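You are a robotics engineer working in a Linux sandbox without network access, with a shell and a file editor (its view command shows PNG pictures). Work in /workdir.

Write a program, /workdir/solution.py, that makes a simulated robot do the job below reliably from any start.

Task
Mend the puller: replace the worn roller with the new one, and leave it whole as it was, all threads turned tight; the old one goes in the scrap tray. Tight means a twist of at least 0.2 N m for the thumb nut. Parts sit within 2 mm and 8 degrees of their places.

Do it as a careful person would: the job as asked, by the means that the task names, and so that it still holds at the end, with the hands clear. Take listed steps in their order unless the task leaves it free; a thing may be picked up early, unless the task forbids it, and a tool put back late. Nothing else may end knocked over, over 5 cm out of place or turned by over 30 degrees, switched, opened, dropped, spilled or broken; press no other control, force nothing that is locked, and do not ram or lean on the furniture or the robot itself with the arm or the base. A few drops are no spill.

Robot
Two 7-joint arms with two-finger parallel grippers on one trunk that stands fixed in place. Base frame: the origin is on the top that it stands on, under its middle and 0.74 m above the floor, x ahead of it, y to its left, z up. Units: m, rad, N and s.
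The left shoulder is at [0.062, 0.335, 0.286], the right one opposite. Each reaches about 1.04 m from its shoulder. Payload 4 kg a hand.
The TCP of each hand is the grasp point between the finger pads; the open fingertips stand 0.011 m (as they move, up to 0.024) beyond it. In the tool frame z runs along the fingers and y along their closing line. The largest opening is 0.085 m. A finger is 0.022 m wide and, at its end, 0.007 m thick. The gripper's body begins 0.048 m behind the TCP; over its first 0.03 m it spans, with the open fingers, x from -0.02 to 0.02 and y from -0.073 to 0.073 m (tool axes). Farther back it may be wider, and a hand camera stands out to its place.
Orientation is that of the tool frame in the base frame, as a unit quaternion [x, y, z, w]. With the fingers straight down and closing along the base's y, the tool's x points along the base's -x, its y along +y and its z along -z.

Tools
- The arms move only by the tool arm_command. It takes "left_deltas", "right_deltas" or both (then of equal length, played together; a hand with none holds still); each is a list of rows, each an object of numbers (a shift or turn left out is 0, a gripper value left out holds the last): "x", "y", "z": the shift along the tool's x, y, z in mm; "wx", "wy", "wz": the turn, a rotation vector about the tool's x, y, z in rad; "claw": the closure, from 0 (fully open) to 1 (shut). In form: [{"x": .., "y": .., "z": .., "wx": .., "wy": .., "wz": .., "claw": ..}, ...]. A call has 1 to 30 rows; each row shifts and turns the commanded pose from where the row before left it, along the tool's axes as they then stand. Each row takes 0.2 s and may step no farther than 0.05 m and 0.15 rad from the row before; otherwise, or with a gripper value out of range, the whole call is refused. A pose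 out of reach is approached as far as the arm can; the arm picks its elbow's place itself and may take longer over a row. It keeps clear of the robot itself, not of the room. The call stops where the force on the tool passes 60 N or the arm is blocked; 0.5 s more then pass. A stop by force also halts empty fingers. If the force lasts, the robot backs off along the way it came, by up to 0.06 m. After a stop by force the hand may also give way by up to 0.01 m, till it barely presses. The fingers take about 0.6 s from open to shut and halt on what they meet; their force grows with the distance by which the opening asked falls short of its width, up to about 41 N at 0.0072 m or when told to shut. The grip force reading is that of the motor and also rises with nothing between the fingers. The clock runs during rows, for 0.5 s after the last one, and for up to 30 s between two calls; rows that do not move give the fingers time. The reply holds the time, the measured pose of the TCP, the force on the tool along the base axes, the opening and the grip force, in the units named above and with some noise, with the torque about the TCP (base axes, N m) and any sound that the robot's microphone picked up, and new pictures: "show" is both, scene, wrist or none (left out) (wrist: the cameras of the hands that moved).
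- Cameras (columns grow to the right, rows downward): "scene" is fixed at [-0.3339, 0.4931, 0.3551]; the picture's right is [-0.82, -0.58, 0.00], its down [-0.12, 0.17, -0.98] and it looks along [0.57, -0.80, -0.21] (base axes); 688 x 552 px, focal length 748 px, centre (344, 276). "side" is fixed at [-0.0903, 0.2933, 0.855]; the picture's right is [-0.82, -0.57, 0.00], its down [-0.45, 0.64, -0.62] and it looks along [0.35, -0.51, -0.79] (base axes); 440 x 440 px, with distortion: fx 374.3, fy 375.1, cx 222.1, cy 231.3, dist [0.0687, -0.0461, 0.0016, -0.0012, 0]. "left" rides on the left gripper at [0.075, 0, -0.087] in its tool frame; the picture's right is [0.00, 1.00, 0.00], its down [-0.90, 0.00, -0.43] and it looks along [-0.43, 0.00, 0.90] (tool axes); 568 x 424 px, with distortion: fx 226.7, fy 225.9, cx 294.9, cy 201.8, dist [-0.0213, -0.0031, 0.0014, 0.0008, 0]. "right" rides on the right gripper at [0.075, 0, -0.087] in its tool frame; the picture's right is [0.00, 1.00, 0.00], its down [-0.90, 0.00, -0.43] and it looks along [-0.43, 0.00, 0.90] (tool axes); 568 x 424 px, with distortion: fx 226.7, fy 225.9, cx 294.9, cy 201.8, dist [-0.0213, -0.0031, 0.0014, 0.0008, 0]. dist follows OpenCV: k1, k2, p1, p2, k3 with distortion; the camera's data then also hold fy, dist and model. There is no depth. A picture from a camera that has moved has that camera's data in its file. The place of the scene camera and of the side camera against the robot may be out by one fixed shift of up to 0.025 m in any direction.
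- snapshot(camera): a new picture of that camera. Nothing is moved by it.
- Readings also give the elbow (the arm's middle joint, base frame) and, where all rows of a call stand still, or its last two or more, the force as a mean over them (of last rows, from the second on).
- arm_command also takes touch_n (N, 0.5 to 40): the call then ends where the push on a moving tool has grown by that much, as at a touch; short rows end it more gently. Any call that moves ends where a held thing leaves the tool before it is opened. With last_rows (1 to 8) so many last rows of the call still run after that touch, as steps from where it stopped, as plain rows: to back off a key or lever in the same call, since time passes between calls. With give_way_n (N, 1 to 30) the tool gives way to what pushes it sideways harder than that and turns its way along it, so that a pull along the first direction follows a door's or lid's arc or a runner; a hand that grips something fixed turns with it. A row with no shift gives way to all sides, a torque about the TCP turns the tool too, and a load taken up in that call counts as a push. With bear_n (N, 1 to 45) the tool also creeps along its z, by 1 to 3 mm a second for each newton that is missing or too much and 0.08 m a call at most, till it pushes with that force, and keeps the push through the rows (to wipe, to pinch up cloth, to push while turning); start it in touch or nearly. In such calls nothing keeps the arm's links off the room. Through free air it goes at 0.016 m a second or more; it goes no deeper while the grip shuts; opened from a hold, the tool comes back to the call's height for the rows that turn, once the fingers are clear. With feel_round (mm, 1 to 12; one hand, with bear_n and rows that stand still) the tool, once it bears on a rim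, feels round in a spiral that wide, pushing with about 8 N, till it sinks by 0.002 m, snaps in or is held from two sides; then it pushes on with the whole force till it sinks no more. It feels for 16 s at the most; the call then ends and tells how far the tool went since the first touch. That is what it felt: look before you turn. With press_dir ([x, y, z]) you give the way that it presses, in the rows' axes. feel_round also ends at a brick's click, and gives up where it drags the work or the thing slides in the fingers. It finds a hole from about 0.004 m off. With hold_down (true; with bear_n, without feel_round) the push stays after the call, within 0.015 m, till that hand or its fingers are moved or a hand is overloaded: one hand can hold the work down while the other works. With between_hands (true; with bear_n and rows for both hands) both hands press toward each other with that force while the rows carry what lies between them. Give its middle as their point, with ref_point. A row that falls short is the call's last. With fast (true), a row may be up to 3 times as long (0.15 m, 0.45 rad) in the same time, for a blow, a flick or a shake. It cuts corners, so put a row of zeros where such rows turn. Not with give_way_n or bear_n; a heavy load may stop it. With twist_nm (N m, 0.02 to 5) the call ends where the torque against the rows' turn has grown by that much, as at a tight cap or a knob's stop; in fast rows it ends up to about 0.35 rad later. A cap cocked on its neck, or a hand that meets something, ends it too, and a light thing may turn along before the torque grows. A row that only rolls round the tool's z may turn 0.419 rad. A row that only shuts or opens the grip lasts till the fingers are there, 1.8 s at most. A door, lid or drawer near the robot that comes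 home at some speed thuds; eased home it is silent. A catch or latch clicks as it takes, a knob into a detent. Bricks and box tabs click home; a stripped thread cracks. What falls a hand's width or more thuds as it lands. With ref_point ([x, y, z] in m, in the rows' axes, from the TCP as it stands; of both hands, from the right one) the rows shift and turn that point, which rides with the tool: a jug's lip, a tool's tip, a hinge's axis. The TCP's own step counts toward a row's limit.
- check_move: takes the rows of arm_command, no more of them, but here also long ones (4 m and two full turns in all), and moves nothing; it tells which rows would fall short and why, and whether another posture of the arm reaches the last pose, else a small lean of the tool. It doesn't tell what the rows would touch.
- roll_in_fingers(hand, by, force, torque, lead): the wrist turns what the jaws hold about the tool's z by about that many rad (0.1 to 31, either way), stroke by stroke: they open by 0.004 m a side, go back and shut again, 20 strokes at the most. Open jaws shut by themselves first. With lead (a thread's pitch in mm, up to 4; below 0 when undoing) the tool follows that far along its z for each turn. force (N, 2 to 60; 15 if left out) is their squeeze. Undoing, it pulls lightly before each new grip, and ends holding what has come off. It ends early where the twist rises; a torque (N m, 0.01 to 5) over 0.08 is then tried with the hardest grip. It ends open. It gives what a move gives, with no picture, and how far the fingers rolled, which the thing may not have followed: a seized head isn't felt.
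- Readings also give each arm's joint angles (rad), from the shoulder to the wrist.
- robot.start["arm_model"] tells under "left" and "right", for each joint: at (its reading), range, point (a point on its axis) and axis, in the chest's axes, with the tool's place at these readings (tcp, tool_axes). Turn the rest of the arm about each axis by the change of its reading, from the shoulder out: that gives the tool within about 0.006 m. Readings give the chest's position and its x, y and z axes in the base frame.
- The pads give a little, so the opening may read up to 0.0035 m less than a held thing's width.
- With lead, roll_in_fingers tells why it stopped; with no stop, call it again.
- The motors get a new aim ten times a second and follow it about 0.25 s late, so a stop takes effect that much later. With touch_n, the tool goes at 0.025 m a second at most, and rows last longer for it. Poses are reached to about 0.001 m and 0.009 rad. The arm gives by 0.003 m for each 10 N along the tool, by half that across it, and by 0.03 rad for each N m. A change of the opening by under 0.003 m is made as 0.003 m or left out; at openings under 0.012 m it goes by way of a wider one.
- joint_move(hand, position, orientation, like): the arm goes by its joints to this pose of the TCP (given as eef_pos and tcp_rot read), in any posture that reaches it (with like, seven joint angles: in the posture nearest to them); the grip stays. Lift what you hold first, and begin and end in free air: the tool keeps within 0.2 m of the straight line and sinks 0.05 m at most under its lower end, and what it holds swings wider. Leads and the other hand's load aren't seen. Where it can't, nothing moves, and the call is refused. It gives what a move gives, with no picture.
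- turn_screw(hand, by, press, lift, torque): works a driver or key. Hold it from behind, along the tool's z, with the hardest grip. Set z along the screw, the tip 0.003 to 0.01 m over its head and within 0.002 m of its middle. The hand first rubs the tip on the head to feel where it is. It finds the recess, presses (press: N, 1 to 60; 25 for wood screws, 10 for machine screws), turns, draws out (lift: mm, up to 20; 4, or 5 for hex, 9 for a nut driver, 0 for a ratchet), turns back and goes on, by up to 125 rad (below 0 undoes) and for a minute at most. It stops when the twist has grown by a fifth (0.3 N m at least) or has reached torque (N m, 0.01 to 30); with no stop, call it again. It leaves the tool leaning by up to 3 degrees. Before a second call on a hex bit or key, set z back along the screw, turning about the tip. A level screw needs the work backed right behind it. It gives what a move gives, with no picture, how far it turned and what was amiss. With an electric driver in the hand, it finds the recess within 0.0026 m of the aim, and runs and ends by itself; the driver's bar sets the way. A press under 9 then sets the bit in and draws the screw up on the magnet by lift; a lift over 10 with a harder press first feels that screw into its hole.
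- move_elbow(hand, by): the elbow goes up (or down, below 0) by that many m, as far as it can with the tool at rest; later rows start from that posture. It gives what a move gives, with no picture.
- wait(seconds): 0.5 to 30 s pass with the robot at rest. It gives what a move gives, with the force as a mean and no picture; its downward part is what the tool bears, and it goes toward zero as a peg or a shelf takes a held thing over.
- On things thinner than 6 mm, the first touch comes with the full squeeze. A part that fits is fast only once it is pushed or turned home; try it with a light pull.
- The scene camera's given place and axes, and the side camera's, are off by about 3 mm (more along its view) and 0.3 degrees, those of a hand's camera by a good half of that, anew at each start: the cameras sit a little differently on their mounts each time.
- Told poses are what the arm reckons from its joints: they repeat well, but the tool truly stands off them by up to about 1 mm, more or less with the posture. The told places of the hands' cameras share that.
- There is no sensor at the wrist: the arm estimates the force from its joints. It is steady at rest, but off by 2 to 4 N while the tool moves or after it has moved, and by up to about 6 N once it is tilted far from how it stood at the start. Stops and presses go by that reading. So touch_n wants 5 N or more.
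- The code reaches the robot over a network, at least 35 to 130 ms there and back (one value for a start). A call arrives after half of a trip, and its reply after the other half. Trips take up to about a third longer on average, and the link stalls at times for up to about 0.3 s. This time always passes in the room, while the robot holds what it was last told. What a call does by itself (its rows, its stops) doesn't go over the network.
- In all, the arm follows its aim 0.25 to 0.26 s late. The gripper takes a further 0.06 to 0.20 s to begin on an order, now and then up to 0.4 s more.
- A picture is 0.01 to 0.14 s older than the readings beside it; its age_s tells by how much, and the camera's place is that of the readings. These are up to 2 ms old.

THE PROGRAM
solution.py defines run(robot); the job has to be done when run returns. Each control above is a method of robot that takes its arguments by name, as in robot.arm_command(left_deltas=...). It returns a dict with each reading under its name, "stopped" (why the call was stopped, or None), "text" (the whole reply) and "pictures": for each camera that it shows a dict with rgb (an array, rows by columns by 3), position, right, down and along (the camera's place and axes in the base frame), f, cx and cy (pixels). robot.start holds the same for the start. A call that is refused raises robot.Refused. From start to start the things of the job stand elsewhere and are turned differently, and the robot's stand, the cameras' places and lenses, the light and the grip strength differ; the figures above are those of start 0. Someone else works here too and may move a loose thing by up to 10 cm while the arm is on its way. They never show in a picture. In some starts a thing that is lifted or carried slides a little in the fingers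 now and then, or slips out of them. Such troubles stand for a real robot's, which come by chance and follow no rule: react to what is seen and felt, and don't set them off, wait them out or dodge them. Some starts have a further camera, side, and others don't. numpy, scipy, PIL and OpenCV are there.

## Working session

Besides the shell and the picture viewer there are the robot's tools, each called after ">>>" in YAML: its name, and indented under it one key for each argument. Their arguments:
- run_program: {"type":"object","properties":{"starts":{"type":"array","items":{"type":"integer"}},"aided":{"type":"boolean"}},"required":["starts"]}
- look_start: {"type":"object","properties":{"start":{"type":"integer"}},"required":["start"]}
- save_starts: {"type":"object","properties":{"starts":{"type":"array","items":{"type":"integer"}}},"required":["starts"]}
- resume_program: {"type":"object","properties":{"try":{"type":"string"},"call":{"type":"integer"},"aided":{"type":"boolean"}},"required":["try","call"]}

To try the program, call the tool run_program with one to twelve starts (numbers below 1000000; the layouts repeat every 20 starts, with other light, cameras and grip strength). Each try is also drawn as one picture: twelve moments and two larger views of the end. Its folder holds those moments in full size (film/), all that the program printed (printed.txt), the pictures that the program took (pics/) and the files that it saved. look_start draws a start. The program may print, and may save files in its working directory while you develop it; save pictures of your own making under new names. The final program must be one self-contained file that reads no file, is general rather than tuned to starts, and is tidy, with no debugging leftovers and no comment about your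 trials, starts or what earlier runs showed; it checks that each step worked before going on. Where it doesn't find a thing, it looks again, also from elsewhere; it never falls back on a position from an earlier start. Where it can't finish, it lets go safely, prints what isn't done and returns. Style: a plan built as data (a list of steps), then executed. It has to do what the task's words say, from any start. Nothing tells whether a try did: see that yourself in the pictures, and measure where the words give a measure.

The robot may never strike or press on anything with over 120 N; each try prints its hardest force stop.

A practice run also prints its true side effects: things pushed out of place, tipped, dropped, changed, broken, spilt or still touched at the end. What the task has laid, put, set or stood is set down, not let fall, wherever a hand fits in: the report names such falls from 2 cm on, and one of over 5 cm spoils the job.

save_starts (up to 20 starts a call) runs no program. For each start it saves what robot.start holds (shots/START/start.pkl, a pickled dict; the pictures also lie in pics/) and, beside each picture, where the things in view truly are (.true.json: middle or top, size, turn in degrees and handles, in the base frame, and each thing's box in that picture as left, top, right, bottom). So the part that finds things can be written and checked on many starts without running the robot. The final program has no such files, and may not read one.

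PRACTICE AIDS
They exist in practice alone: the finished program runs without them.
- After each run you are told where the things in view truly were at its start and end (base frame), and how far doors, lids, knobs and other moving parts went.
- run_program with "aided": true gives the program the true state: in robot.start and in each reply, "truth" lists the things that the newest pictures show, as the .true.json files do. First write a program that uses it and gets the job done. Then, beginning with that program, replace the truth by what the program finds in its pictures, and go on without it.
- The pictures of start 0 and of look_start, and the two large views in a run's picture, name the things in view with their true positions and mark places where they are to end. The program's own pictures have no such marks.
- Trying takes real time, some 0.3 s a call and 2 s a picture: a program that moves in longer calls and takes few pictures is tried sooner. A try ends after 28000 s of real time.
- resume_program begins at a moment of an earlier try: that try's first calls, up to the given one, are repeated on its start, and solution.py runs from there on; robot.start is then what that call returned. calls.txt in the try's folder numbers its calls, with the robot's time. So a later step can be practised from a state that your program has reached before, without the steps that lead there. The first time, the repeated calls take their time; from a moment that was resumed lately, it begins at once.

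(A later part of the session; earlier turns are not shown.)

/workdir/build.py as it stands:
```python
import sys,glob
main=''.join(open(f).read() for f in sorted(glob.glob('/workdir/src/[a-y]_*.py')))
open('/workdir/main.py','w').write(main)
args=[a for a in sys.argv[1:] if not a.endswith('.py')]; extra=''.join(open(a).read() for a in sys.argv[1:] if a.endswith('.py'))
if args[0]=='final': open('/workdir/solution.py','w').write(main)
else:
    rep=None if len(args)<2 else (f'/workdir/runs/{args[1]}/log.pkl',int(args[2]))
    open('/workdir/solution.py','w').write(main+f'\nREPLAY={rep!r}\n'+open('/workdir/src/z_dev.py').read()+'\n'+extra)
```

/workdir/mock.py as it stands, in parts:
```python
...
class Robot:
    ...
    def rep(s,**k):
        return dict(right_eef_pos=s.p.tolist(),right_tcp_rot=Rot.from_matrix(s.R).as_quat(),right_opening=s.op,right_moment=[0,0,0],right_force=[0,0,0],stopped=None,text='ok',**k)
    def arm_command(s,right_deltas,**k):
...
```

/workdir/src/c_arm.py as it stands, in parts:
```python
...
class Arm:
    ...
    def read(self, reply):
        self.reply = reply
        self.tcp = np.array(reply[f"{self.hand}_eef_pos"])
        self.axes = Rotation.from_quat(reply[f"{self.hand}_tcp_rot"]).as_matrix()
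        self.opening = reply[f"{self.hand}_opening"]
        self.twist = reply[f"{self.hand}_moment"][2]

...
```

```bash
cd /workdir && cat src/a_shapes.py src/b_vision.py
```

```text
"""Mend the elastic puller: take it apart, swap the worn roller for the new one, build it up again.

The right arm does all the work and sees with its own camera. Lengths are in m, angles in rad.
"""
from dataclasses import dataclass
from itertools import product

import cv2
import numpy as np
from scipy import ndimage
from scipy.spatial.transform import Rotation

PLAN = [
    ("make_room",),
    ("survey",),
    ("measure_puller",),
    ("reserve_room", "gear cover"),
    ("reserve_room", "bearing plate"),
    ("unscrew", "right thumb nut"),
    ("take_off", "right thumb nut"),
    ("unscrew", "left thumb nut"),
    ("take_off", "left thumb nut"),
    ("take_off", "gear cover"),
    ("take_off", "right spacer"),
    ("take_off", "left spacer"),
    ("take_off", "small gear"),
    ("take_off", "large gear"),
    ("take_off", "bearing plate"),
    ("scrap", "worn roller"),
    ("put_on", "new roller"),
    ("put_on", "bearing plate"),
    ("put_on", "large gear"),
    ("put_on", "small gear"),
    ("put_on", "left spacer"),
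    ("put_on", "right spacer"),
    ("put_on", "gear cover"),
    ("put_on", "left thumb nut"),
    ("put_on", "right thumb nut"),
    ("screw_tight", "left thumb nut"),
    ("screw_tight", "right thumb nut"),
    ("check_work",),
    ("withdraw",),
]
ATTEMPTS, ALL_ATTEMPTS = 12, 80     # how often one step, and all steps together, may fail


class Trouble(Exception):
    """A step cannot go on as planned. detour holds the steps to take before it is tried again."""
    detour = ()


class NotSeen(Trouble):
    """A thing is nowhere to be seen."""


class NoRoom(Trouble):
    """The hand cannot get to a place."""


# ---------------------------------------------------------------- the things

SAMPLES = (np.arange(9) + 0.5) / 9
LYING, UPSIDE_DOWN = np.pi / 2, np.pi


def turned(angle):
    return Rotation.from_euler("z", angle).as_matrix()


def wrapped(angle):
    return (angle + np.pi) % (2 * np.pi) - np.pi


def ring(radius, pieces, z=0.0, y=0.0):
    """A circular edge, as an array [piece, sample, point or outward normal, xyz]."""
    angle = (np.arange(pieces)[:, None] + SAMPLES) * 2 * np.pi / pieces
    normal = np.stack([np.cos(angle), np.sin(angle), 0 * angle], -1)
    return np.stack([normal * radius + [0, y, z], normal], -2)


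def rectangle(half_x, half_y, z=0.0, x=0.0, corner=0.002):
    """The four edges of a rectangle without its corners, in the form that ring gives."""
    sides = []
    for normal in np.array([[1.0, 0, 0], [-1, 0, 0], [0, 1, 0], [0, -1, 0]]):
        out, half = (half_x, half_y - corner) if normal[0] else (half_y, half_x - corner)
        pieces = round(half / 0.004)
        along = ((np.arange(pieces)[:, None] + SAMPLES) / pieces * 2 - 1) * half
        points = normal * out + along[..., None] * np.cross([0, 0, 1], normal) + [x, 0, z]
        sides.append(np.stack([points, np.broadcast_to(normal, points.shape)], -2))
    return np.concatenate(sides)


def placed(edges, position, axes):
    moved = edges @ axes.T
    moved[..., 0, :] += position
    return moved


@dataclass
class Place:
    """Where a thing is: the point over its middle at its greatest height, its heading, and its tilt about its y."""
    top: np.ndarray
    heading: float = 0.0
    tilt: float = 0.0

    @property
    def axes(self):
        return Rotation.from_euler("ZY", [self.heading, self.tilt]).as_matrix()

    @property
    def askew(self):
        return self.tilt not in (0, LYING, UPSIDE_DOWN)


@dataclass
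class Kind:
    """What a thing looks like. Its own frame has its origin in the middle of its top face."""
    width: float
    length: float
    height: float
    depth: float        # how far the fingertips reach down its sides
    edges: np.ndarray   # the edges of its top face
    tint: tuple         # ranges of log(red / green), log(green / blue) and brightness
    blur: float = 0.3   # in pixels; teeth make a soft outline
    hub: tuple = None   # radius and height of a narrower foot
    waist: float = 0.0  # how deep it is worn round its middle

    @property
    def round(self):
        return self.width == self.length

    @property
    def smooth(self):
        return self.round and self.blur < 1

    @property
    def radius(self):
        return np.linalg.norm(self.edges[..., 0, :2], axis=-1).max()

    @property
    def face(self):
        """Lines on its top face, between the outline and the bore."""
        if self.round:
            return np.concatenate([ring(share * self.width, 3) for share in (0.28, 0.35, 0.42)])
        return np.concatenate([rectangle(self.width / 2 - gap, self.length / 2 - gap) for gap in (0.003, 0.012)])

    @property
    def hull(self):
        """Points on its outline, at the top and at the foot."""
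        outline = ring(self.width / 2, 16) if self.round else rectangle(self.width / 2, self.length / 2, corner=0)
        return np.concatenate([outline[:, 4, 0], outline[:, 4, 0] - [0, 0, self.height]])

    def tall(self, tilt):
        return self.height * abs(np.cos(tilt)) + self.width * abs(np.sin(tilt))

    def origin(self, place):
        return place.top - [0, 0, self.tall(place.tilt) / 2] + place.axes[:, 2] * self.height / 2

    def edges_from(self, eye):
        """The edges of a round part that show from a point in its own frame."""
        step = self.hub[1] - self.height if self.hub else -self.height
        cylinders, edges = [(self.radius, 0.0, step)], []
        if eye[2] > 0:
            edges.append(self.edges[np.linalg.norm(self.edges[:, 4, 0, :2], axis=1) < 0.7 * self.radius])
        elif eye[2] < -self.height:
            edges.append(ring(BORE, 8, -self.height))
        if self.hub and eye[2] < step:
            cylinders.append((self.hub[0], step, -self.height))
        for radius, upper, lower in cylinders:
            for z, faces_eye in ((upper, upper == 0 and eye[2] > 0), (lower, eye[2] < lower)):
                rim = ring(radius, 16, z)
                edges.append(rim[faces_eye | (rim[:, 4, 1] @ eye > radius)])
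            if np.hypot(*eye[:2]) > 2 * radius:
                for side in (-1, 1):
                    normal = turned(np.arctan2(eye[1], eye[0]) + side * np.arccos(radius / np.hypot(*eye[:2])))[:, 0]
                    pieces = round((upper - lower) / 0.004)
                    z = lower + (np.arange(pieces)[:, None] + SAMPLES) / pieces * (upper - lower)
                    worn = self.waist * np.sin(np.pi * z / self.height) ** 2
                    points = normal * (radius - worn[..., None]) + z[..., None] * [0, 0, 1]
                    edges.append(np.stack([points, np.broadcast_to(normal, points.shape)], -2))
        return np.concatenate(edges)

    def block(self, place, margin=0.0):
        """It as a block with rounded corners: x, y, heading, half sizes, corner radius, top."""
        sizes = (0, 0, self.width / 2 + margin) if self.round else (self.width / 2, self.length / 2, margin)
        return (*place.top[:2], place.heading, *sizes, place.top[2])


GREEN = ((-2.0, -0.2), (0.1, 2.0), (25, 255))
ORANGE = ((0.35, 1.3), (0.3, 2.5), (50, 255))
RED = ((0.55, 3.0), (-0.7, 0.3), (20, 255))
BRASS = ((-0.15, 0.55), (0.1, 3.0), (20, 255))
BROWN = ((0.1, 0.6), (-0.05, 0.5), (15, 130))
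BLACK = ((-0.3, 0.3), (-0.3, 0.3), (0, 85))
PALE = ((-0.15, 0.2), (-0.15, 0.3), (55, 255))

BORE = 0.0043
STUDS = (-0.060, 0.060)     # along the puller, from the middle of its cover
WHEEL_SHAFT, ROLLER_SHAFT = -0.017, 0.015
STUD_TOP, SHAFT_TOP, BASE_TOP = 0.0885, 0.0726, 0.014
THREAD_PITCH, THREAD_LENGTH = 0.00125, 0.0077
TRAY_FLOOR = 0.004

ROLLER_EDGES = np.concatenate([ring(0.018, 16), ring(0.008, 12), ring(BORE, 8)])
PLATE_EDGES = np.concatenate(
    [rectangle(0.022, 0.074)] + [ring(BORE, 6, y=y) for y in (*STUDS, WHEEL_SHAFT, ROLLER_SHAFT)])
NUT_EDGES = np.concatenate([ring(0.0135, 16, -0.0007), ring(0.0045, 8)])

NUT = Kind(0.026, 0.026, 0.015, 0.012, NUT_EDGES, BRASS, hub=(0.008, 0.0045))
SPACER = Kind(0.0155, 0.0155, 0.014, 0.011, np.concatenate([ring(0.0076, 12), ring(BORE, 8)]), BLACK)
SMALL_GEAR = Kind(0.026, 0.026, 0.010, 0.008, np.concatenate([ring(0.0135, 10), ring(BORE, 8)]), BRASS, 1.3)
LARGE_GEAR = Kind(0.036, 0.036, 0.010, 0.008, np.concatenate([ring(0.0185, 10), ring(BORE, 8)]), PALE, 1.3)
COVER = Kind(0.044, 0.148, 0.008, 0.0065, PLATE_EDGES, GREEN)
BEARING_PLATE = Kind(0.044, 0.148, 0.008, 0.0065, PLATE_EDGES, PALE)
WORN_ROLLER = Kind(0.036, 0.036, 0.030, 0.018, ROLLER_EDGES, BROWN, waist=0.002)
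NEW_ROLLER = Kind(0.036, 0.036, 0.030, 0.018, ROLLER_EDGES, ORANGE)
TRAY = Kind(0.090, 0.110, 0.028, 0.0, rectangle(0.045, 0.055, corner=0.008), RED)

# Each part's kind, and its seat: how far along the puller, and the height of its top.
PARTS = {
    "right thumb nut": (NUT, STUDS[0], 0.090),
    "left thumb nut": (NUT, STUDS[1], 0.090),
    "gear cover": (COVER, 0.0, 0.075),
    "right spacer": (SPACER, STUDS[0], 0.067),
    "left spacer": (SPACER, STUDS[1], 0.067),
    "small gear": (SMALL_GEAR, WHEEL_SHAFT, 0.063),
    "large gear": (LARGE_GEAR, ROLLER_SHAFT, 0.063),
    "bearing plate": (BEARING_PLATE, 0.0, 0.053),
    "worn roller": (WORN_ROLLER, ROLLER_SHAFT, 0.044),
    "new roller": (NEW_ROLLER, ROLLER_SHAFT, 0.044),
}
KINDS = {name: kind for name, (kind, _, _) in PARTS.items()} | {"scrap tray": TRAY}


def whole_puller_edges():
    """The edges that show on the whole puller from above; its frame stands on the table under the cover."""
    cover = rectangle(0.022, 0.074, 0.075)
    base = rectangle(0.065, 0.080, BASE_TOP, x=0.035)[::2]
    edges = [cover[abs(cover[:, 4, 0, 0]) > 0.012], base[base[:, 4, 0, 0] > 0.035]]
    edges += [ring(BORE, 6, 0.075, y) for y in (WHEEL_SHAFT, ROLLER_SHAFT)]
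    edges += [ring(0.0135, 12, 0.0893, y) for y in STUDS] + [ring(0.0032, 6, STUD_TOP, y) for y in STUDS]
    return np.concatenate(edges)


# The puller's fixed pieces and the tray as blocks: x, y, half sizes, top.
PULLER_BLOCKS = [(0.035, 0.0, 0.065, 0.080, BASE_TOP), (0.070, 0.015, 0.022, 0.022, 0.062),
                 (0.0, WHEEL_SHAFT, 0.013, 0.013, 0.044), (0.0, 0.0, 0.004, 0.021, SHAFT_TOP)]
PULLER_BLOCKS += [(0.0, y, 0.007, 0.007, STUD_TOP) for y in STUDS]
PULLER_BLOCKS += [(0.035, y, 0.013, 0.013, 0.008) for y in (-0.093, 0.093)]
TRAY_BLOCKS = [(0.0, 0.0, 0.045, 0.055, TRAY_FLOOR)] + [(x, 0.0, 0.002, 0.055, TRAY.height) for x in (-0.043, 0.043)]
TRAY_BLOCKS += [(0.0, y, 0.045, 0.002, TRAY.height) for y in (-0.053, 0.053)]


def pieces_as_blocks(pieces, place):
    return [(*(place.top + turned(place.heading) @ [x, y, 0])[:2], place.heading, half_x, half_y, 0, top)
            for x, y, half_x, half_y, top in pieces]

# ---------------------------------------------------------------- seeing

CAMERA_PLACE = np.array([0.075, 0.0, -0.0876])
CAMERA_AXES = Rotation.from_rotvec([-0.349, -0.349, 1.543]).as_matrix()


class View:
    """A picture of the hand's camera. mount is how the camera sits off its drawing: a shift and a turn."""

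    def __init__(self, picture, tcp, mount):
        self.rgb = np.asarray(picture["rgb"], np.float32)
        self.focal = np.array([picture["f"], picture.get("fy", picture["f"])])
        self.centre = np.array([picture["cx"], picture["cy"]]) - 0.5
        self.dist = picture.get("dist", [0.0] * 5)
        told = Rotation.from_matrix(np.column_stack([picture[key] for key in ("right", "down", "along")]))
        self.tcp, self.tool = tcp, told.as_matrix() @ CAMERA_AXES.T
        self.mounted(mount)

    def mounted(self, mount):
        self.eye = self.tcp + self.tool @ (CAMERA_PLACE + mount[:3])
        self.axes = self.tool @ CAMERA_AXES @ Rotation.from_rotvec(mount[3:]).as_matrix()
        return self

    def project(self, points):
        """Pixels of points in the base frame; those far out of sight go to (-9, -9)."""
        x, y, z = np.moveaxis((points - self.eye) @ self.axes, -1, 0)
        in_front = np.hypot(x, y) < 1.9 * z
        x, y = x / np.where(in_front, z, 1), y / np.where(in_front, z, 1)
        k1, k2, p1, p2, k3 = self.dist
        r = x * x + y * y
        gain = 1 + r * (k1 + r * (k2 + r * k3))
        bent = np.stack([x * gain + 2 * p1 * x * y + p2 * (r + 2 * x * x),
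                         y * gain + 2 * p2 * x * y + p1 * (r + 2 * y * y)], -1)
        return np.where(in_front[..., None], bent * self.focal + self.centre, -9.0)

    def shows(self, pixels):
        return ((pixels > 3) & (pixels < np.array(self.rgb.shape[1::-1]) - 4)).all(-1)

    def sample(self, pixels):
        flat = pixels.reshape(-1, pixels.shape[-2], 2).astype(np.float32)
        colours = cv2.remap(self.rgb, flat, None, cv2.INTER_CUBIC, borderMode=cv2.BORDER_REPLICATE)
        return colours.reshape(*pixels.shape[:-1], 3).clip(0, 255)

    def bare_table(self, points):
        """Which points of the table top show bare: they lie in the largest calm grey area of the picture."""
        tone = np.log(cv2.GaussianBlur(self.rgb, (0, 0), 1.0) + 20)
        slope = np.hypot(cv2.Sobel(tone, -1, 1, 0), cv2.Sobel(tone, -1, 0, 1)).max(-1) / 8
        grey = (np.ptp(tone, axis=-1) < 0.2) & (tone.mean(-1) > np.log(75))
        areas, _ = ndimage.label(ndimage.binary_erosion(grey & (slope < 0.022), iterations=2, border_value=1))
        largest = 1 + np.bincount(areas.ravel(), minlength=2)[1:].argmax()
        table = ndimage.binary_dilation(areas == largest, iterations=3)
        islands, count = ndimage.label(~table)
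        each = np.arange(1, count + 1)
        stain = ((ndimage.maximum(slope, islands, each) < 0.09) & (ndimage.sum(~grey, islands, each) < 3)
                 & (ndimage.sum(~table, islands, each) < 1500))
        table |= np.r_[False, stain][islands]
        pixels = self.project(points)
        shown = self.shows(pixels)
        column, row = np.moveaxis(np.rint(pixels * shown[..., None]).astype(int), -1, 0)
        return shown & table[row, column]


def tinted(colours, tint):
    red, green, blue = np.moveaxis(np.log(colours + 4), -1, 0)
    measures = (red - green, green - blue, colours.mean(-1))
    return np.all([(low <= value) & (value <= high) for value, (low, high) in zip(measures, tint)], axis=0)


def grid(around, count, step, floor):
    """Points on a square round a place, raised by the height of the floor under each."""
    ticks = np.arange(-count, count + 1) * step
    points = np.stack([*np.meshgrid(ticks, ticks, indexing="ij"), np.zeros((len(ticks),) * 2)], -1) + around
    if floor:
        points[..., 2] += floor(points)
    return points


def patches(view, kind, around, span, allowed, floor, hidden):
    """Places with a patch of a round part's colour and size, however it lies, best first.

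    The rows that show the hand are left out, and so are the things whose corners hidden holds.
    """
    step, size = 0.001, np.sqrt(kind.width * (kind.width + kind.height) / 2)
    middle = around * [1, 1, 0] + [0, 0, (kind.width + kind.height) / 4]
    points = grid(middle, int((span + 2 * size) / step), step, floor)
    pixels = view.project(points)
    mask = tinted(cv2.GaussianBlur(view.rgb, (0, 0), 0.7), kind.tint).astype(np.float32)
    for corners in map(view.project, hidden):
        if view.shows(corners).any():
            cv2.fillConvexPoly(mask, cv2.convexHull(corners[(corners != -9).all(1)].astype(np.int32)), 0.0)
    mask[int(view.project(view.tcp + view.tool @ [0.013, 0, 0.025])[1]):] = 0
    tint = cv2.remap(mask, pixels.astype(np.float32), None, cv2.INTER_LINEAR) * view.shows(pixels)
    near, wide = (cv2.GaussianBlur(tint, (0, 0), share * size / step) for share in (0.3, 0.7))
    score = 2.2 * (near - wide)
    peaks = (score == ndimage.maximum_filter(score, int(0.7 * size / step))) & (score > 0.45)
    found = points[peaks][np.argsort(-score[peaks])]
    return found[allowed(found) & (abs(found - middle)[:, :2].max(-1) < span)]


def match(view, kind, around, span, allowed, headings, step, floor=None):
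    """Search for the top of an upright thing, by its edges and its colour. Gives a score and a Place."""
    reach = int(kind.radius / step) + 2
    points = grid(around, int(span / step) + reach, step, floor)
    pixels = view.project(points)
    shown = view.shows(pixels)
    colours = cv2.GaussianBlur(view.sample(pixels), (0, 0), max(0.8, 0.0009 / step))
    tone = np.log(colours + 20)
    slope = (cv2.Sobel(tone, -1, 0, 1) + 1j * cv2.Sobel(tone, -1, 1, 0)) / 8
    energy = (abs(slope) ** 2).mean(-1).astype(np.float32) + 1e-9
    sharp = np.clip(2 * (1 - 0.8 * cv2.GaussianBlur(energy, (0, 0), 3) / energy), 0, 1)
    # Squaring a slope doubles its angle, so that dark-to-light and light-to-dark count alike.
    lines = (slope ** 2).mean(-1) / (energy + 0.015 ** 2) * sharp * shown
    layers = [layer.astype(np.float32) for layer in (lines.real, lines.imag, tinted(colours, kind.tint) & shown)]
    valid = np.zeros(shown.shape, bool)
    valid[reach:-reach, reach:-reach] = allowed(points[reach:-reach, reach:-reach])
    best = (0.0, None)
    for heading in headings:
        edges = placed(kind.edges, 0, turned(heading)).reshape(-1, 2, 3)
        face = placed(kind.face, 0, turned(heading)).reshape(-1, 2, 3)
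        normals = (edges[:, 1, 0] + 1j * edges[:, 1, 1]) ** 2
        responses = []
        for layer, spots, weights in zip(layers, (edges, edges, face), (normals.real, normals.imag, 1.0)):
            kernel = np.zeros((2 * reach + 1,) * 2, np.float32)
            np.add.at(kernel, tuple(np.rint(spots[:, 0, :2] / step).astype(int).T + reach), weights / len(spots))
            responses.append(cv2.filter2D(layer, -1, kernel))
        score = (responses[0] + responses[1]) * np.clip(responses[2] / 0.7, 0, 1) ** 2 * valid
        peak = np.unravel_index(score.argmax(), score.shape)
        if score[peak] > best[0]:
            best = (float(score[peak]), Place(points[peak], heading))
    return best


def nearest_edges(view, edges, reach, blur):
    """For each piece of edge, the colour step nearest to it in the picture: pixels, normals and a weight."""
    pixels = view.project(edges[..., 0, :])
    normals = np.gradient(pixels, axis=1)[..., ::-1] * [1, -1]
    normals /= np.linalg.norm(normals, axis=-1, keepdims=True) + 1e-9
    shifts = np.arange(-reach - 3, reach + 3.01, 0.25)
    profile = view.sample(pixels[:, :, None] + normals[:, :, None] * shifts[:, None]).mean(1)
    profile = ndimage.gaussian_filter1d(profile, blur / 0.25, axis=1, mode="nearest")[:, 8:-8]
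    steps = np.linalg.norm(profile[:, 4:] - profile[:, :-4], axis=-1) / (profile[:, 2:-2].mean(-1) + 30)
    shifts = shifts[11:-11]
    before, here, after = steps[:, :-2], steps[:, 1:-1], steps[:, 2:]
    peaks = (here >= before) & (here > after)
    best = np.arange(len(edges)), np.argmax(peaks * np.sqrt(here) * np.exp(-0.5 * (shifts / reach) ** 2), 1)
    fine = (before - after)[best] / (2 * (before - 2 * here + after)[best] - 1e-9)
    shift = shifts[best[1]] + 0.25 * np.clip(fine, -1, 1)
    weights = peaks[best] * view.shows(pixels).all(1) * np.minimum(1, here[best] / 0.15)
    return pixels + normals * shift[:, None, None], normals, weights


def fit(scene, guess, doubt, reaches=(3, 2, 1.5, 1.5), blur=0.3):
    """Adjust the numbers in guess, each within about its doubt, till the model's edges lie on the pictures' edges.

    scene(numbers) gives pairs of a view and the edges in it. Gives the numbers and the share of edges met.
    """
    guess, doubt, change = np.array(guess, float), np.array(doubt), np.zeros(len(guess))
    for reach in reaches:
        found = [nearest_edges(view, edges, reach, blur) for view, edges in scene(guess + change * doubt)]
        strength = np.concatenate([weights for _, _, weights in found])

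        def misses(trial):
            pairs = zip(scene(guess + trial * doubt), found)
            return np.concatenate([((view.project(edges[..., 0, :]) - aims) * normals).sum(-1).mean(1)
                                   for (view, edges), (aims, normals, _) in pairs])

        for _ in range(4):
            miss = misses(change)
            slopes = np.column_stack([misses(change + 1e-3 * unit) - miss for unit in np.eye(len(guess))]) / 1e-3
            weighted = slopes.T * (4 * strength / (1 + (miss / (0.3 * reach)) ** 2))
            change -= np.linalg.solve(weighted @ slopes + np.eye(len(guess)), weighted @ miss + change)
    return guess + change * doubt, float(np.mean(strength * (abs(misses(change)) < 0.8)))


def posture(views, kind, spot, floor):
    """How a round part stands, lies or leans near a spot, by its edges in some views. Gives a Place, or None."""
    def trial(place):
        doubt = [0.003, 0.003, 0.003 * place.askew, 0.3 * (place.tilt % np.pi > 0), 0.2 * place.askew]
        for reaches in ((7, 5, 3), (2, 1.5)):
            shapes = [kind.edges_from((view.eye - kind.origin(place)) @ place.axes) for view in views]

            def scene(numbers):
                there = Place(numbers[:3], *numbers[3:])
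                return [(view, placed(edges, kind.origin(there), there.axes)) for view, edges in zip(views, shapes)]

            numbers, share = fit(scene, [*place.top, place.heading, place.tilt], doubt, reaches, kind.blur)
            place = Place(numbers[:3], *numbers[3:])
        return (share - 0.35) * sum(map(len, shapes)), share, place

    def best(spots, ways, rise=0.0):
        return max((trial(Place(np.array([*spot[:2], floor(spot) + rise + kind.tall(tilt)]), heading, tilt))
                    for spot, (heading, tilt) in product(spots, ways)), key=lambda result: result[0])

    spots = [spot] + [spot + 0.007 * turned(angle)[:, 0] for angle in np.arange(6) * np.pi / 3]
    headings, ends = np.arange(12) * np.pi / 6, 2 if kind.hub else 1
    resting = [(0.0, tilt) for tilt in (0.0, UPSIDE_DOWN)[:ends]] + list(product(headings[:6 * ends], [LYING]))
    leaning = list(product(headings[::2], np.radians([20, 55, 125, 160])[:2 * ends]))
    settled = best(spots, resting)
    if settled[1] < 0.78:
        _, share, askew = best(spots, leaning, 0.003)
        settled = max(settled, best([askew.top], resting), key=lambda result: result[0])
        if share > max(0.6, settled[1] + 0.14):
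            return askew
    return settled[2] if settled[1] > 0.48 else None
```

```bash
cd /workdir && cat src/z_dev.py exp/slips.py; cat nt.sh summ.py; ls runs | tail -20
```

```text
# ================= development hook (not part of the final program)
import pickle as _pk, time as _tm, traceback as _tb, os as _os
np.set_printoptions(suppress=True, linewidth=220, precision=1)
_LOG = []; _NOTES = open('notes.txt', 'w'); _T = [0.0]
_JOB = []
class _Hand(BaseException): pass
def _note(*a):
    print(f'[{len(_LOG)} t{_T[0]:.0f}]', *a, file=_NOTES, flush=True)
class _Rec:
    def __init__(s, robot, old=None, upto=0):
        s.r = robot; s.Refused = robot.Refused; s.old = old; s.upto = upto; s.truth = {}
        s.start = old['start'] if old else robot.start
    def __getattr__(s, name):
        def f(**kw):
            i = len(_LOG)
            if i == s.upto and s.old and 'experiment' in globals() and not _JOB[1:]: _JOB.append(1); raise _Hand()
            if i < s.upto:
                n, k, rep = s.old['log'][i]
                if n != name: _note('REPLAY MISMATCH', i, n, name)
                _LOG.append((n, k, rep)); rep = _unpack(rep)
            else:
                try: rep = getattr(s.r, name)(**kw)
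                except s.Refused as e:
                    _note('REFUSED', name, e); _LOG.append((name, kw, {'refused': str(e)})); raise
                _LOG.append((name, kw, _pack(rep)))
            if 'refused' in rep: raise s.Refused(rep['refused'])
            _T[0] = rep.get('t', _T[0])
            if rep.get('stopped'): _note('   STOP', rep['stopped'][:150], np.array(rep.get('right_eef_pos', 0)) * 1000)
            odd = [l for l in rep['text'].split('\n') if not l.startswith(('left_', 'right_', 'chest', 't:', 'right joints', 'left joints', 'every row', 'stopped', 'head pan', 'stops so far'))]
            if odd: _note('   TEXT', ' | '.join(odd)[:250])
            return rep
        return f
def _pack(rep):
    rep = dict(rep); rep['pictures'] = {c: dict(p, rgb=cv2.imencode('.png', p['rgb'])[1]) for c, p in rep.get('pictures', {}).items()}; return rep
def _unpack(rep):
    rep = dict(rep); rep['pictures'] = {c: dict(p, rgb=cv2.imdecode(p['rgb'], 1)) for c, p in rep.get('pictures', {}).items()}; return rep
def _wrap(owner, name, say):
    g = globals() if owner is None else None
    f = g[name] if g else getattr(owner, name)
    def w(*a, **k):
        r = f(*a, **k)
        try: say(r, *a, **k)
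        except Exception as e: _note('note failed', name, repr(e))
        return r
    if g: g[name] = w
    else: setattr(owner, name, w)
def _truth(job, name):
    key = {'new roller': 'roller'}.get(name, name.replace('left ', '').replace('right ', ''))
    ts = [t for t in job.arm.reply.get('truth') or [] if t['name'] == key]
    if not ts: return ''
    p = job.places[name].top if name in job.places else job.arm.tcp
    t = min(ts, key=lambda t: np.linalg.norm(np.array(t['centre'][:2]) - p[:2]))
    return f"truth {np.array(t['centre']) * 1000} yaw {t['yaw']} tilt {t['tilt']}"
_wrap(None, 'match', lambda r, v, kind, *a: _note('   match %.2f' % r[0], r[1] and (r[1].top * 1000, round(float(np.degrees(r[1].heading)), 1))))
_wrap(None, 'fit', lambda r, scene, *a, **k: 'posture' not in scene.__qualname__ and _note('   fit %.2f' % r[1], r[0] * 1000))
_wrap(Job, 'locate', lambda r, job, v, name, *a, **k: _note('  locate', name, r, job.places[name].top * 1000, _truth(job, name)))
_wrap(Job, 'first_open', lambda r, job, poses, **k: _note('  best', r[:3] * 1000, np.degrees(r[3:]), 'of', len(poses)))
_wrap(Job, 'take_hold', lambda r, job, name: _note('  hold', name, job.hold.origin * 1000, 'lean %.0f' % np.degrees(job.hold.lean), 'op', job.arm.opening, 'grip', job.arm.reply['right_grasp_force']))
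_wrap(Job, 'nut_is_free', lambda r, job: _note('  free', r, (np.diff([_LOG[i][2]['right_eef_pos'][2] for i in (-3, -2, -1)]) * 1000), [_LOG[i][2]['right_force'][2] for i in (-3, -2, -1)]))
_wrap(Arm, 'roll', lambda r, arm, angle, **k: arm.opening < 0.03 and abs(angle) > 1 and _note('  roll %.2f' % angle, (arm.tcp - arm.aim) * 1000, 'F', arm.reply['right_force'], 'Mz', arm.twist, [(t['centre'][2], t['yaw']) for t in arm.reply.get('truth') or [] if t['name'] == 'thumb nut' and np.linalg.norm(t['centre'][:2] - arm.tcp[:2]) < 0.01]))
_wrap(Arm, 'push', lambda r, arm, pose, step=0.04, **k: step < 0.005 and 'touch_n' in k and _note('  push', pose[:3] * 1000, 'off', (arm.tcp - pose[:3]) * 1000, 'F', arm.reply['right_force']))
_wrap(Job, 'tighten', lambda r, job, start: _note('  tighten', r, [l[2]['right_moment'][2] for l in _LOG[-13:]]))
_wrap(Job, '__init__', lambda r, job, robot: _JOB.append(job))
_wrap(None, 'posture', lambda r, views, kind, foot, floor: _note('   posture', r and (r.top * 1000, np.degrees([r.heading, r.tilt])), [(t['name'], t['centre'], t['yaw'], t['tilt']) for t in _JOB[0].arm.reply.get('truth') or [] if 'centre' in t and np.linalg.norm(t['centre'][:2] - foot[:2]) < 0.02]))
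_wrap(Job, 'sightings', lambda r, job, view, name, around, span: _note('  sightings', name, [p.top * 1000 for p in r[:4]]))
_wrap(Job, 'middle_of_play', lambda r, job: _note('  play', [np.array(l[2]['right_eef_pos'][:2]) * 1000 for l in _LOG[-6:]], r * 1000))
_wrap(Arm, 'feel_round', lambda r, arm: _note('  feel', arm.tcp * 1000))
def _steps():
    for name in {s[0] for s in PLAN}:
        def mk(name, f):
            def w(job, *a):
                _note('STEP', name, *a)
                try: return f(job, *a)
                except Trouble as e: _note('TROUBLE', e); raise
            return w
        setattr(Job, name, mk(name, getattr(Job, name)))
_steps()
_run = run
def run(robot):
    old = _pk.load(open(REPLAY[0], 'rb')) if REPLAY else None
    rec = _Rec(robot, old, REPLAY[1] if REPLAY else 0)
    try:
        try: _run(rec)
        except _Hand: experiment(_JOB[0])
    except Exception: _note(_tb.format_exc()); print('CRASH', _tb.format_exc()[-300:])
    finally: _pk.dump({'start': rec.start, 'log': _LOG}, open('log.pkl', 'wb'))
import builtins as _bi
def print(*a, **k):
    text = ' '.join(map(str, a))
    if 'file' in k: _bi.print(*a, **k)
    elif text.startswith(('The puller', 'Not done', 'CRASH')): _bi.print(text[:60] if text[0] != 'C' else text)
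_rng = None
_P = 0.2; _slip = {}
_take0 = Job.take_hold
def _take1(job, name):
    global _rng
    _rng = _rng or np.random.default_rng(int(job.arm.robot.start['pictures']['right']['rgb'].sum()) + 1)
    _take0(job, name); _slip.clear()
    if _rng.random() < _P: _slip.update(t=job.arm.reply['t'] + _rng.uniform(1.0, 6.5), job=job, name=name)
Job.take_hold = _take1
_send0 = Arm.send
def _send1(arm, rows, **options):
    job = _slip.get('job')
    if job and job.hold and job.hold.name == _slip['name'] and any(abs(r.get(a, 0)) > 0.5 for r in rows for a in 'xyz'):
        k = int((_slip['t'] - arm.reply['t']) / 0.2) - 3
        if k < min(len(rows), 27):
            k = max(k, 0); rows = [dict(r) for r in rows[:k + 3]]
            rows[k]['claw'] = 1 - (arm.opening + 0.008) / FULL_OPENING
            name = _slip['name']; _slip.clear()
            _send0(arm, rows, **options); _send0(arm, [{'claw': 1.0}])
            _note('SLIP', name, arm.tcp * 1000, 'op', arm.opening)
            arm.reply = dict(arm.reply, stopped='slip'); arm.restart()
            return True
    return _send0(arm, rows, **options)
Arm.send = _send1
#!/bin/bash
# nt.sh run from to
awk -F'[][ ]' -v a=$2 -v b=$3 '$2>=a && $2<=b' /workdir/runs/$1/notes.txt | grep -v "roll \|   match\|   fit" | sed 's/array(//g; s/  */ /g' | cut -c1-${4:-170}
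import sys,glob,re
for d in sorted(sum([glob.glob(f'/workdir/runs/{a}*') for a in sys.argv[1:]],[])):
    try: L=open(d+'/notes.txt').read().split('\n')
    except OSError: continue
    out=[]; step=None; ev=None
    for l in L:
        m=re.match(r'\[(\d+) t(\d+)\] +(.*)',l)
        if not m: continue
        n,t,x=int(m[1]),int(m[2]),m[3]
        if x.startswith('STEP'):
            if x!=step and ev: out.append(ev+[n,t]); ev=None
            step=x
        elif x.startswith('SLIP') or 'held thing left' in x and x.startswith('STOP'):
            ev=ev or [step[5:],n,t,[]]; ev[3].append('<'+re.sub(r'\s+',' ',x[x.index('['):x.index(']')+1]).replace('. ',' ')+'>')
        elif x.startswith('TROUBLE') and 'slip' not in x and 'held thing left' not in x:
            ev=ev or [step[5:],n,t,[]]; w=x[8:].replace('the ','').replace(step.split(' ',2)[-1],'').strip()[:26]
            if ev[3] and ev[3][-1].startswith(w): ev[3][-1]+='+'
            else: ev[3].append(w)
    if ev: out.append(ev+[n,t])
    print(d.split('/')[-1], open(d+'/printed.txt').read().strip().split('\n')[-1][:40])
    for s,n,t,w,n2,t2 in out: print(f'   {s} #{n}-{n2} {t2-t}s:',' | '.join(w)[:210])
022_start231
022_start235
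023_start222
023_start227
023_start229
023_start235
023_start236
023_start240
024_start240
024_start241
024_start243
024_start244
024_start246
024_start248
024_start251
024_start252
024_start254
024_start255
024_start256
024_start258
```

```bash
cd /workdir && python3 - <<'E'
s=open('mock.py').read()
s=s.replace("stopped=None,text='ok',**k)","stopped=None,text='ok',**{'right_joint angles':[0,0,0,1,0,1,0]},**k)")
open('mock.py','w').write(s)
E
python3 build.py dev exp/slips.py && time timeout 550 python3 mock.py 0 5 11 15 16 2>&1 | cut -c1-200
```

```text
0 ok 5s choices [2719, 1941, 564, 470, 1089, 544, 525, 395, 303, 1290] roller [[-90.0, 0.0], [-45.0, 10.0], [-90.0, -30.0], [-135.0, -30.0], [-90.0, 0.0]] zmax 0.16
5 ok 10s choices [8124, 5052, 2357, 2273, 6722, 2358, 2340, 2151, 1948, 3845] roller [[-90.0, 0.0], [-90.0, 0.0], [-105.0, 0.0]] zmax 0.16
11 ok 5s choices [3726, 1764, 975, 888, 2767, 933, 869, 660, 506, 1221] roller [[-90.0, 0.0], [-30.0, 10.0], [-90.0, -20.0], [-90.0, -20.0], [-90.0, 0.0]] zmax 0.16
15 ok 4s choices [938, 446, 289, 225, 503, 237, 205, 106, 35, 27] roller [[-90.0, 0.0], [-90.0, -5.0], [-105.0, -5.0]] zmax 0.23
16 ok 4s choices [2004, 613, 323, 293, 1035, 294, 275, 198, 94, 488] roller [[-90.0, 0.0], [-90.0, 0.0], [-15.0, 0.0]] zmax 0.22
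real	0m30.039s
user	0m24.796s
sys	0m5.330s
```

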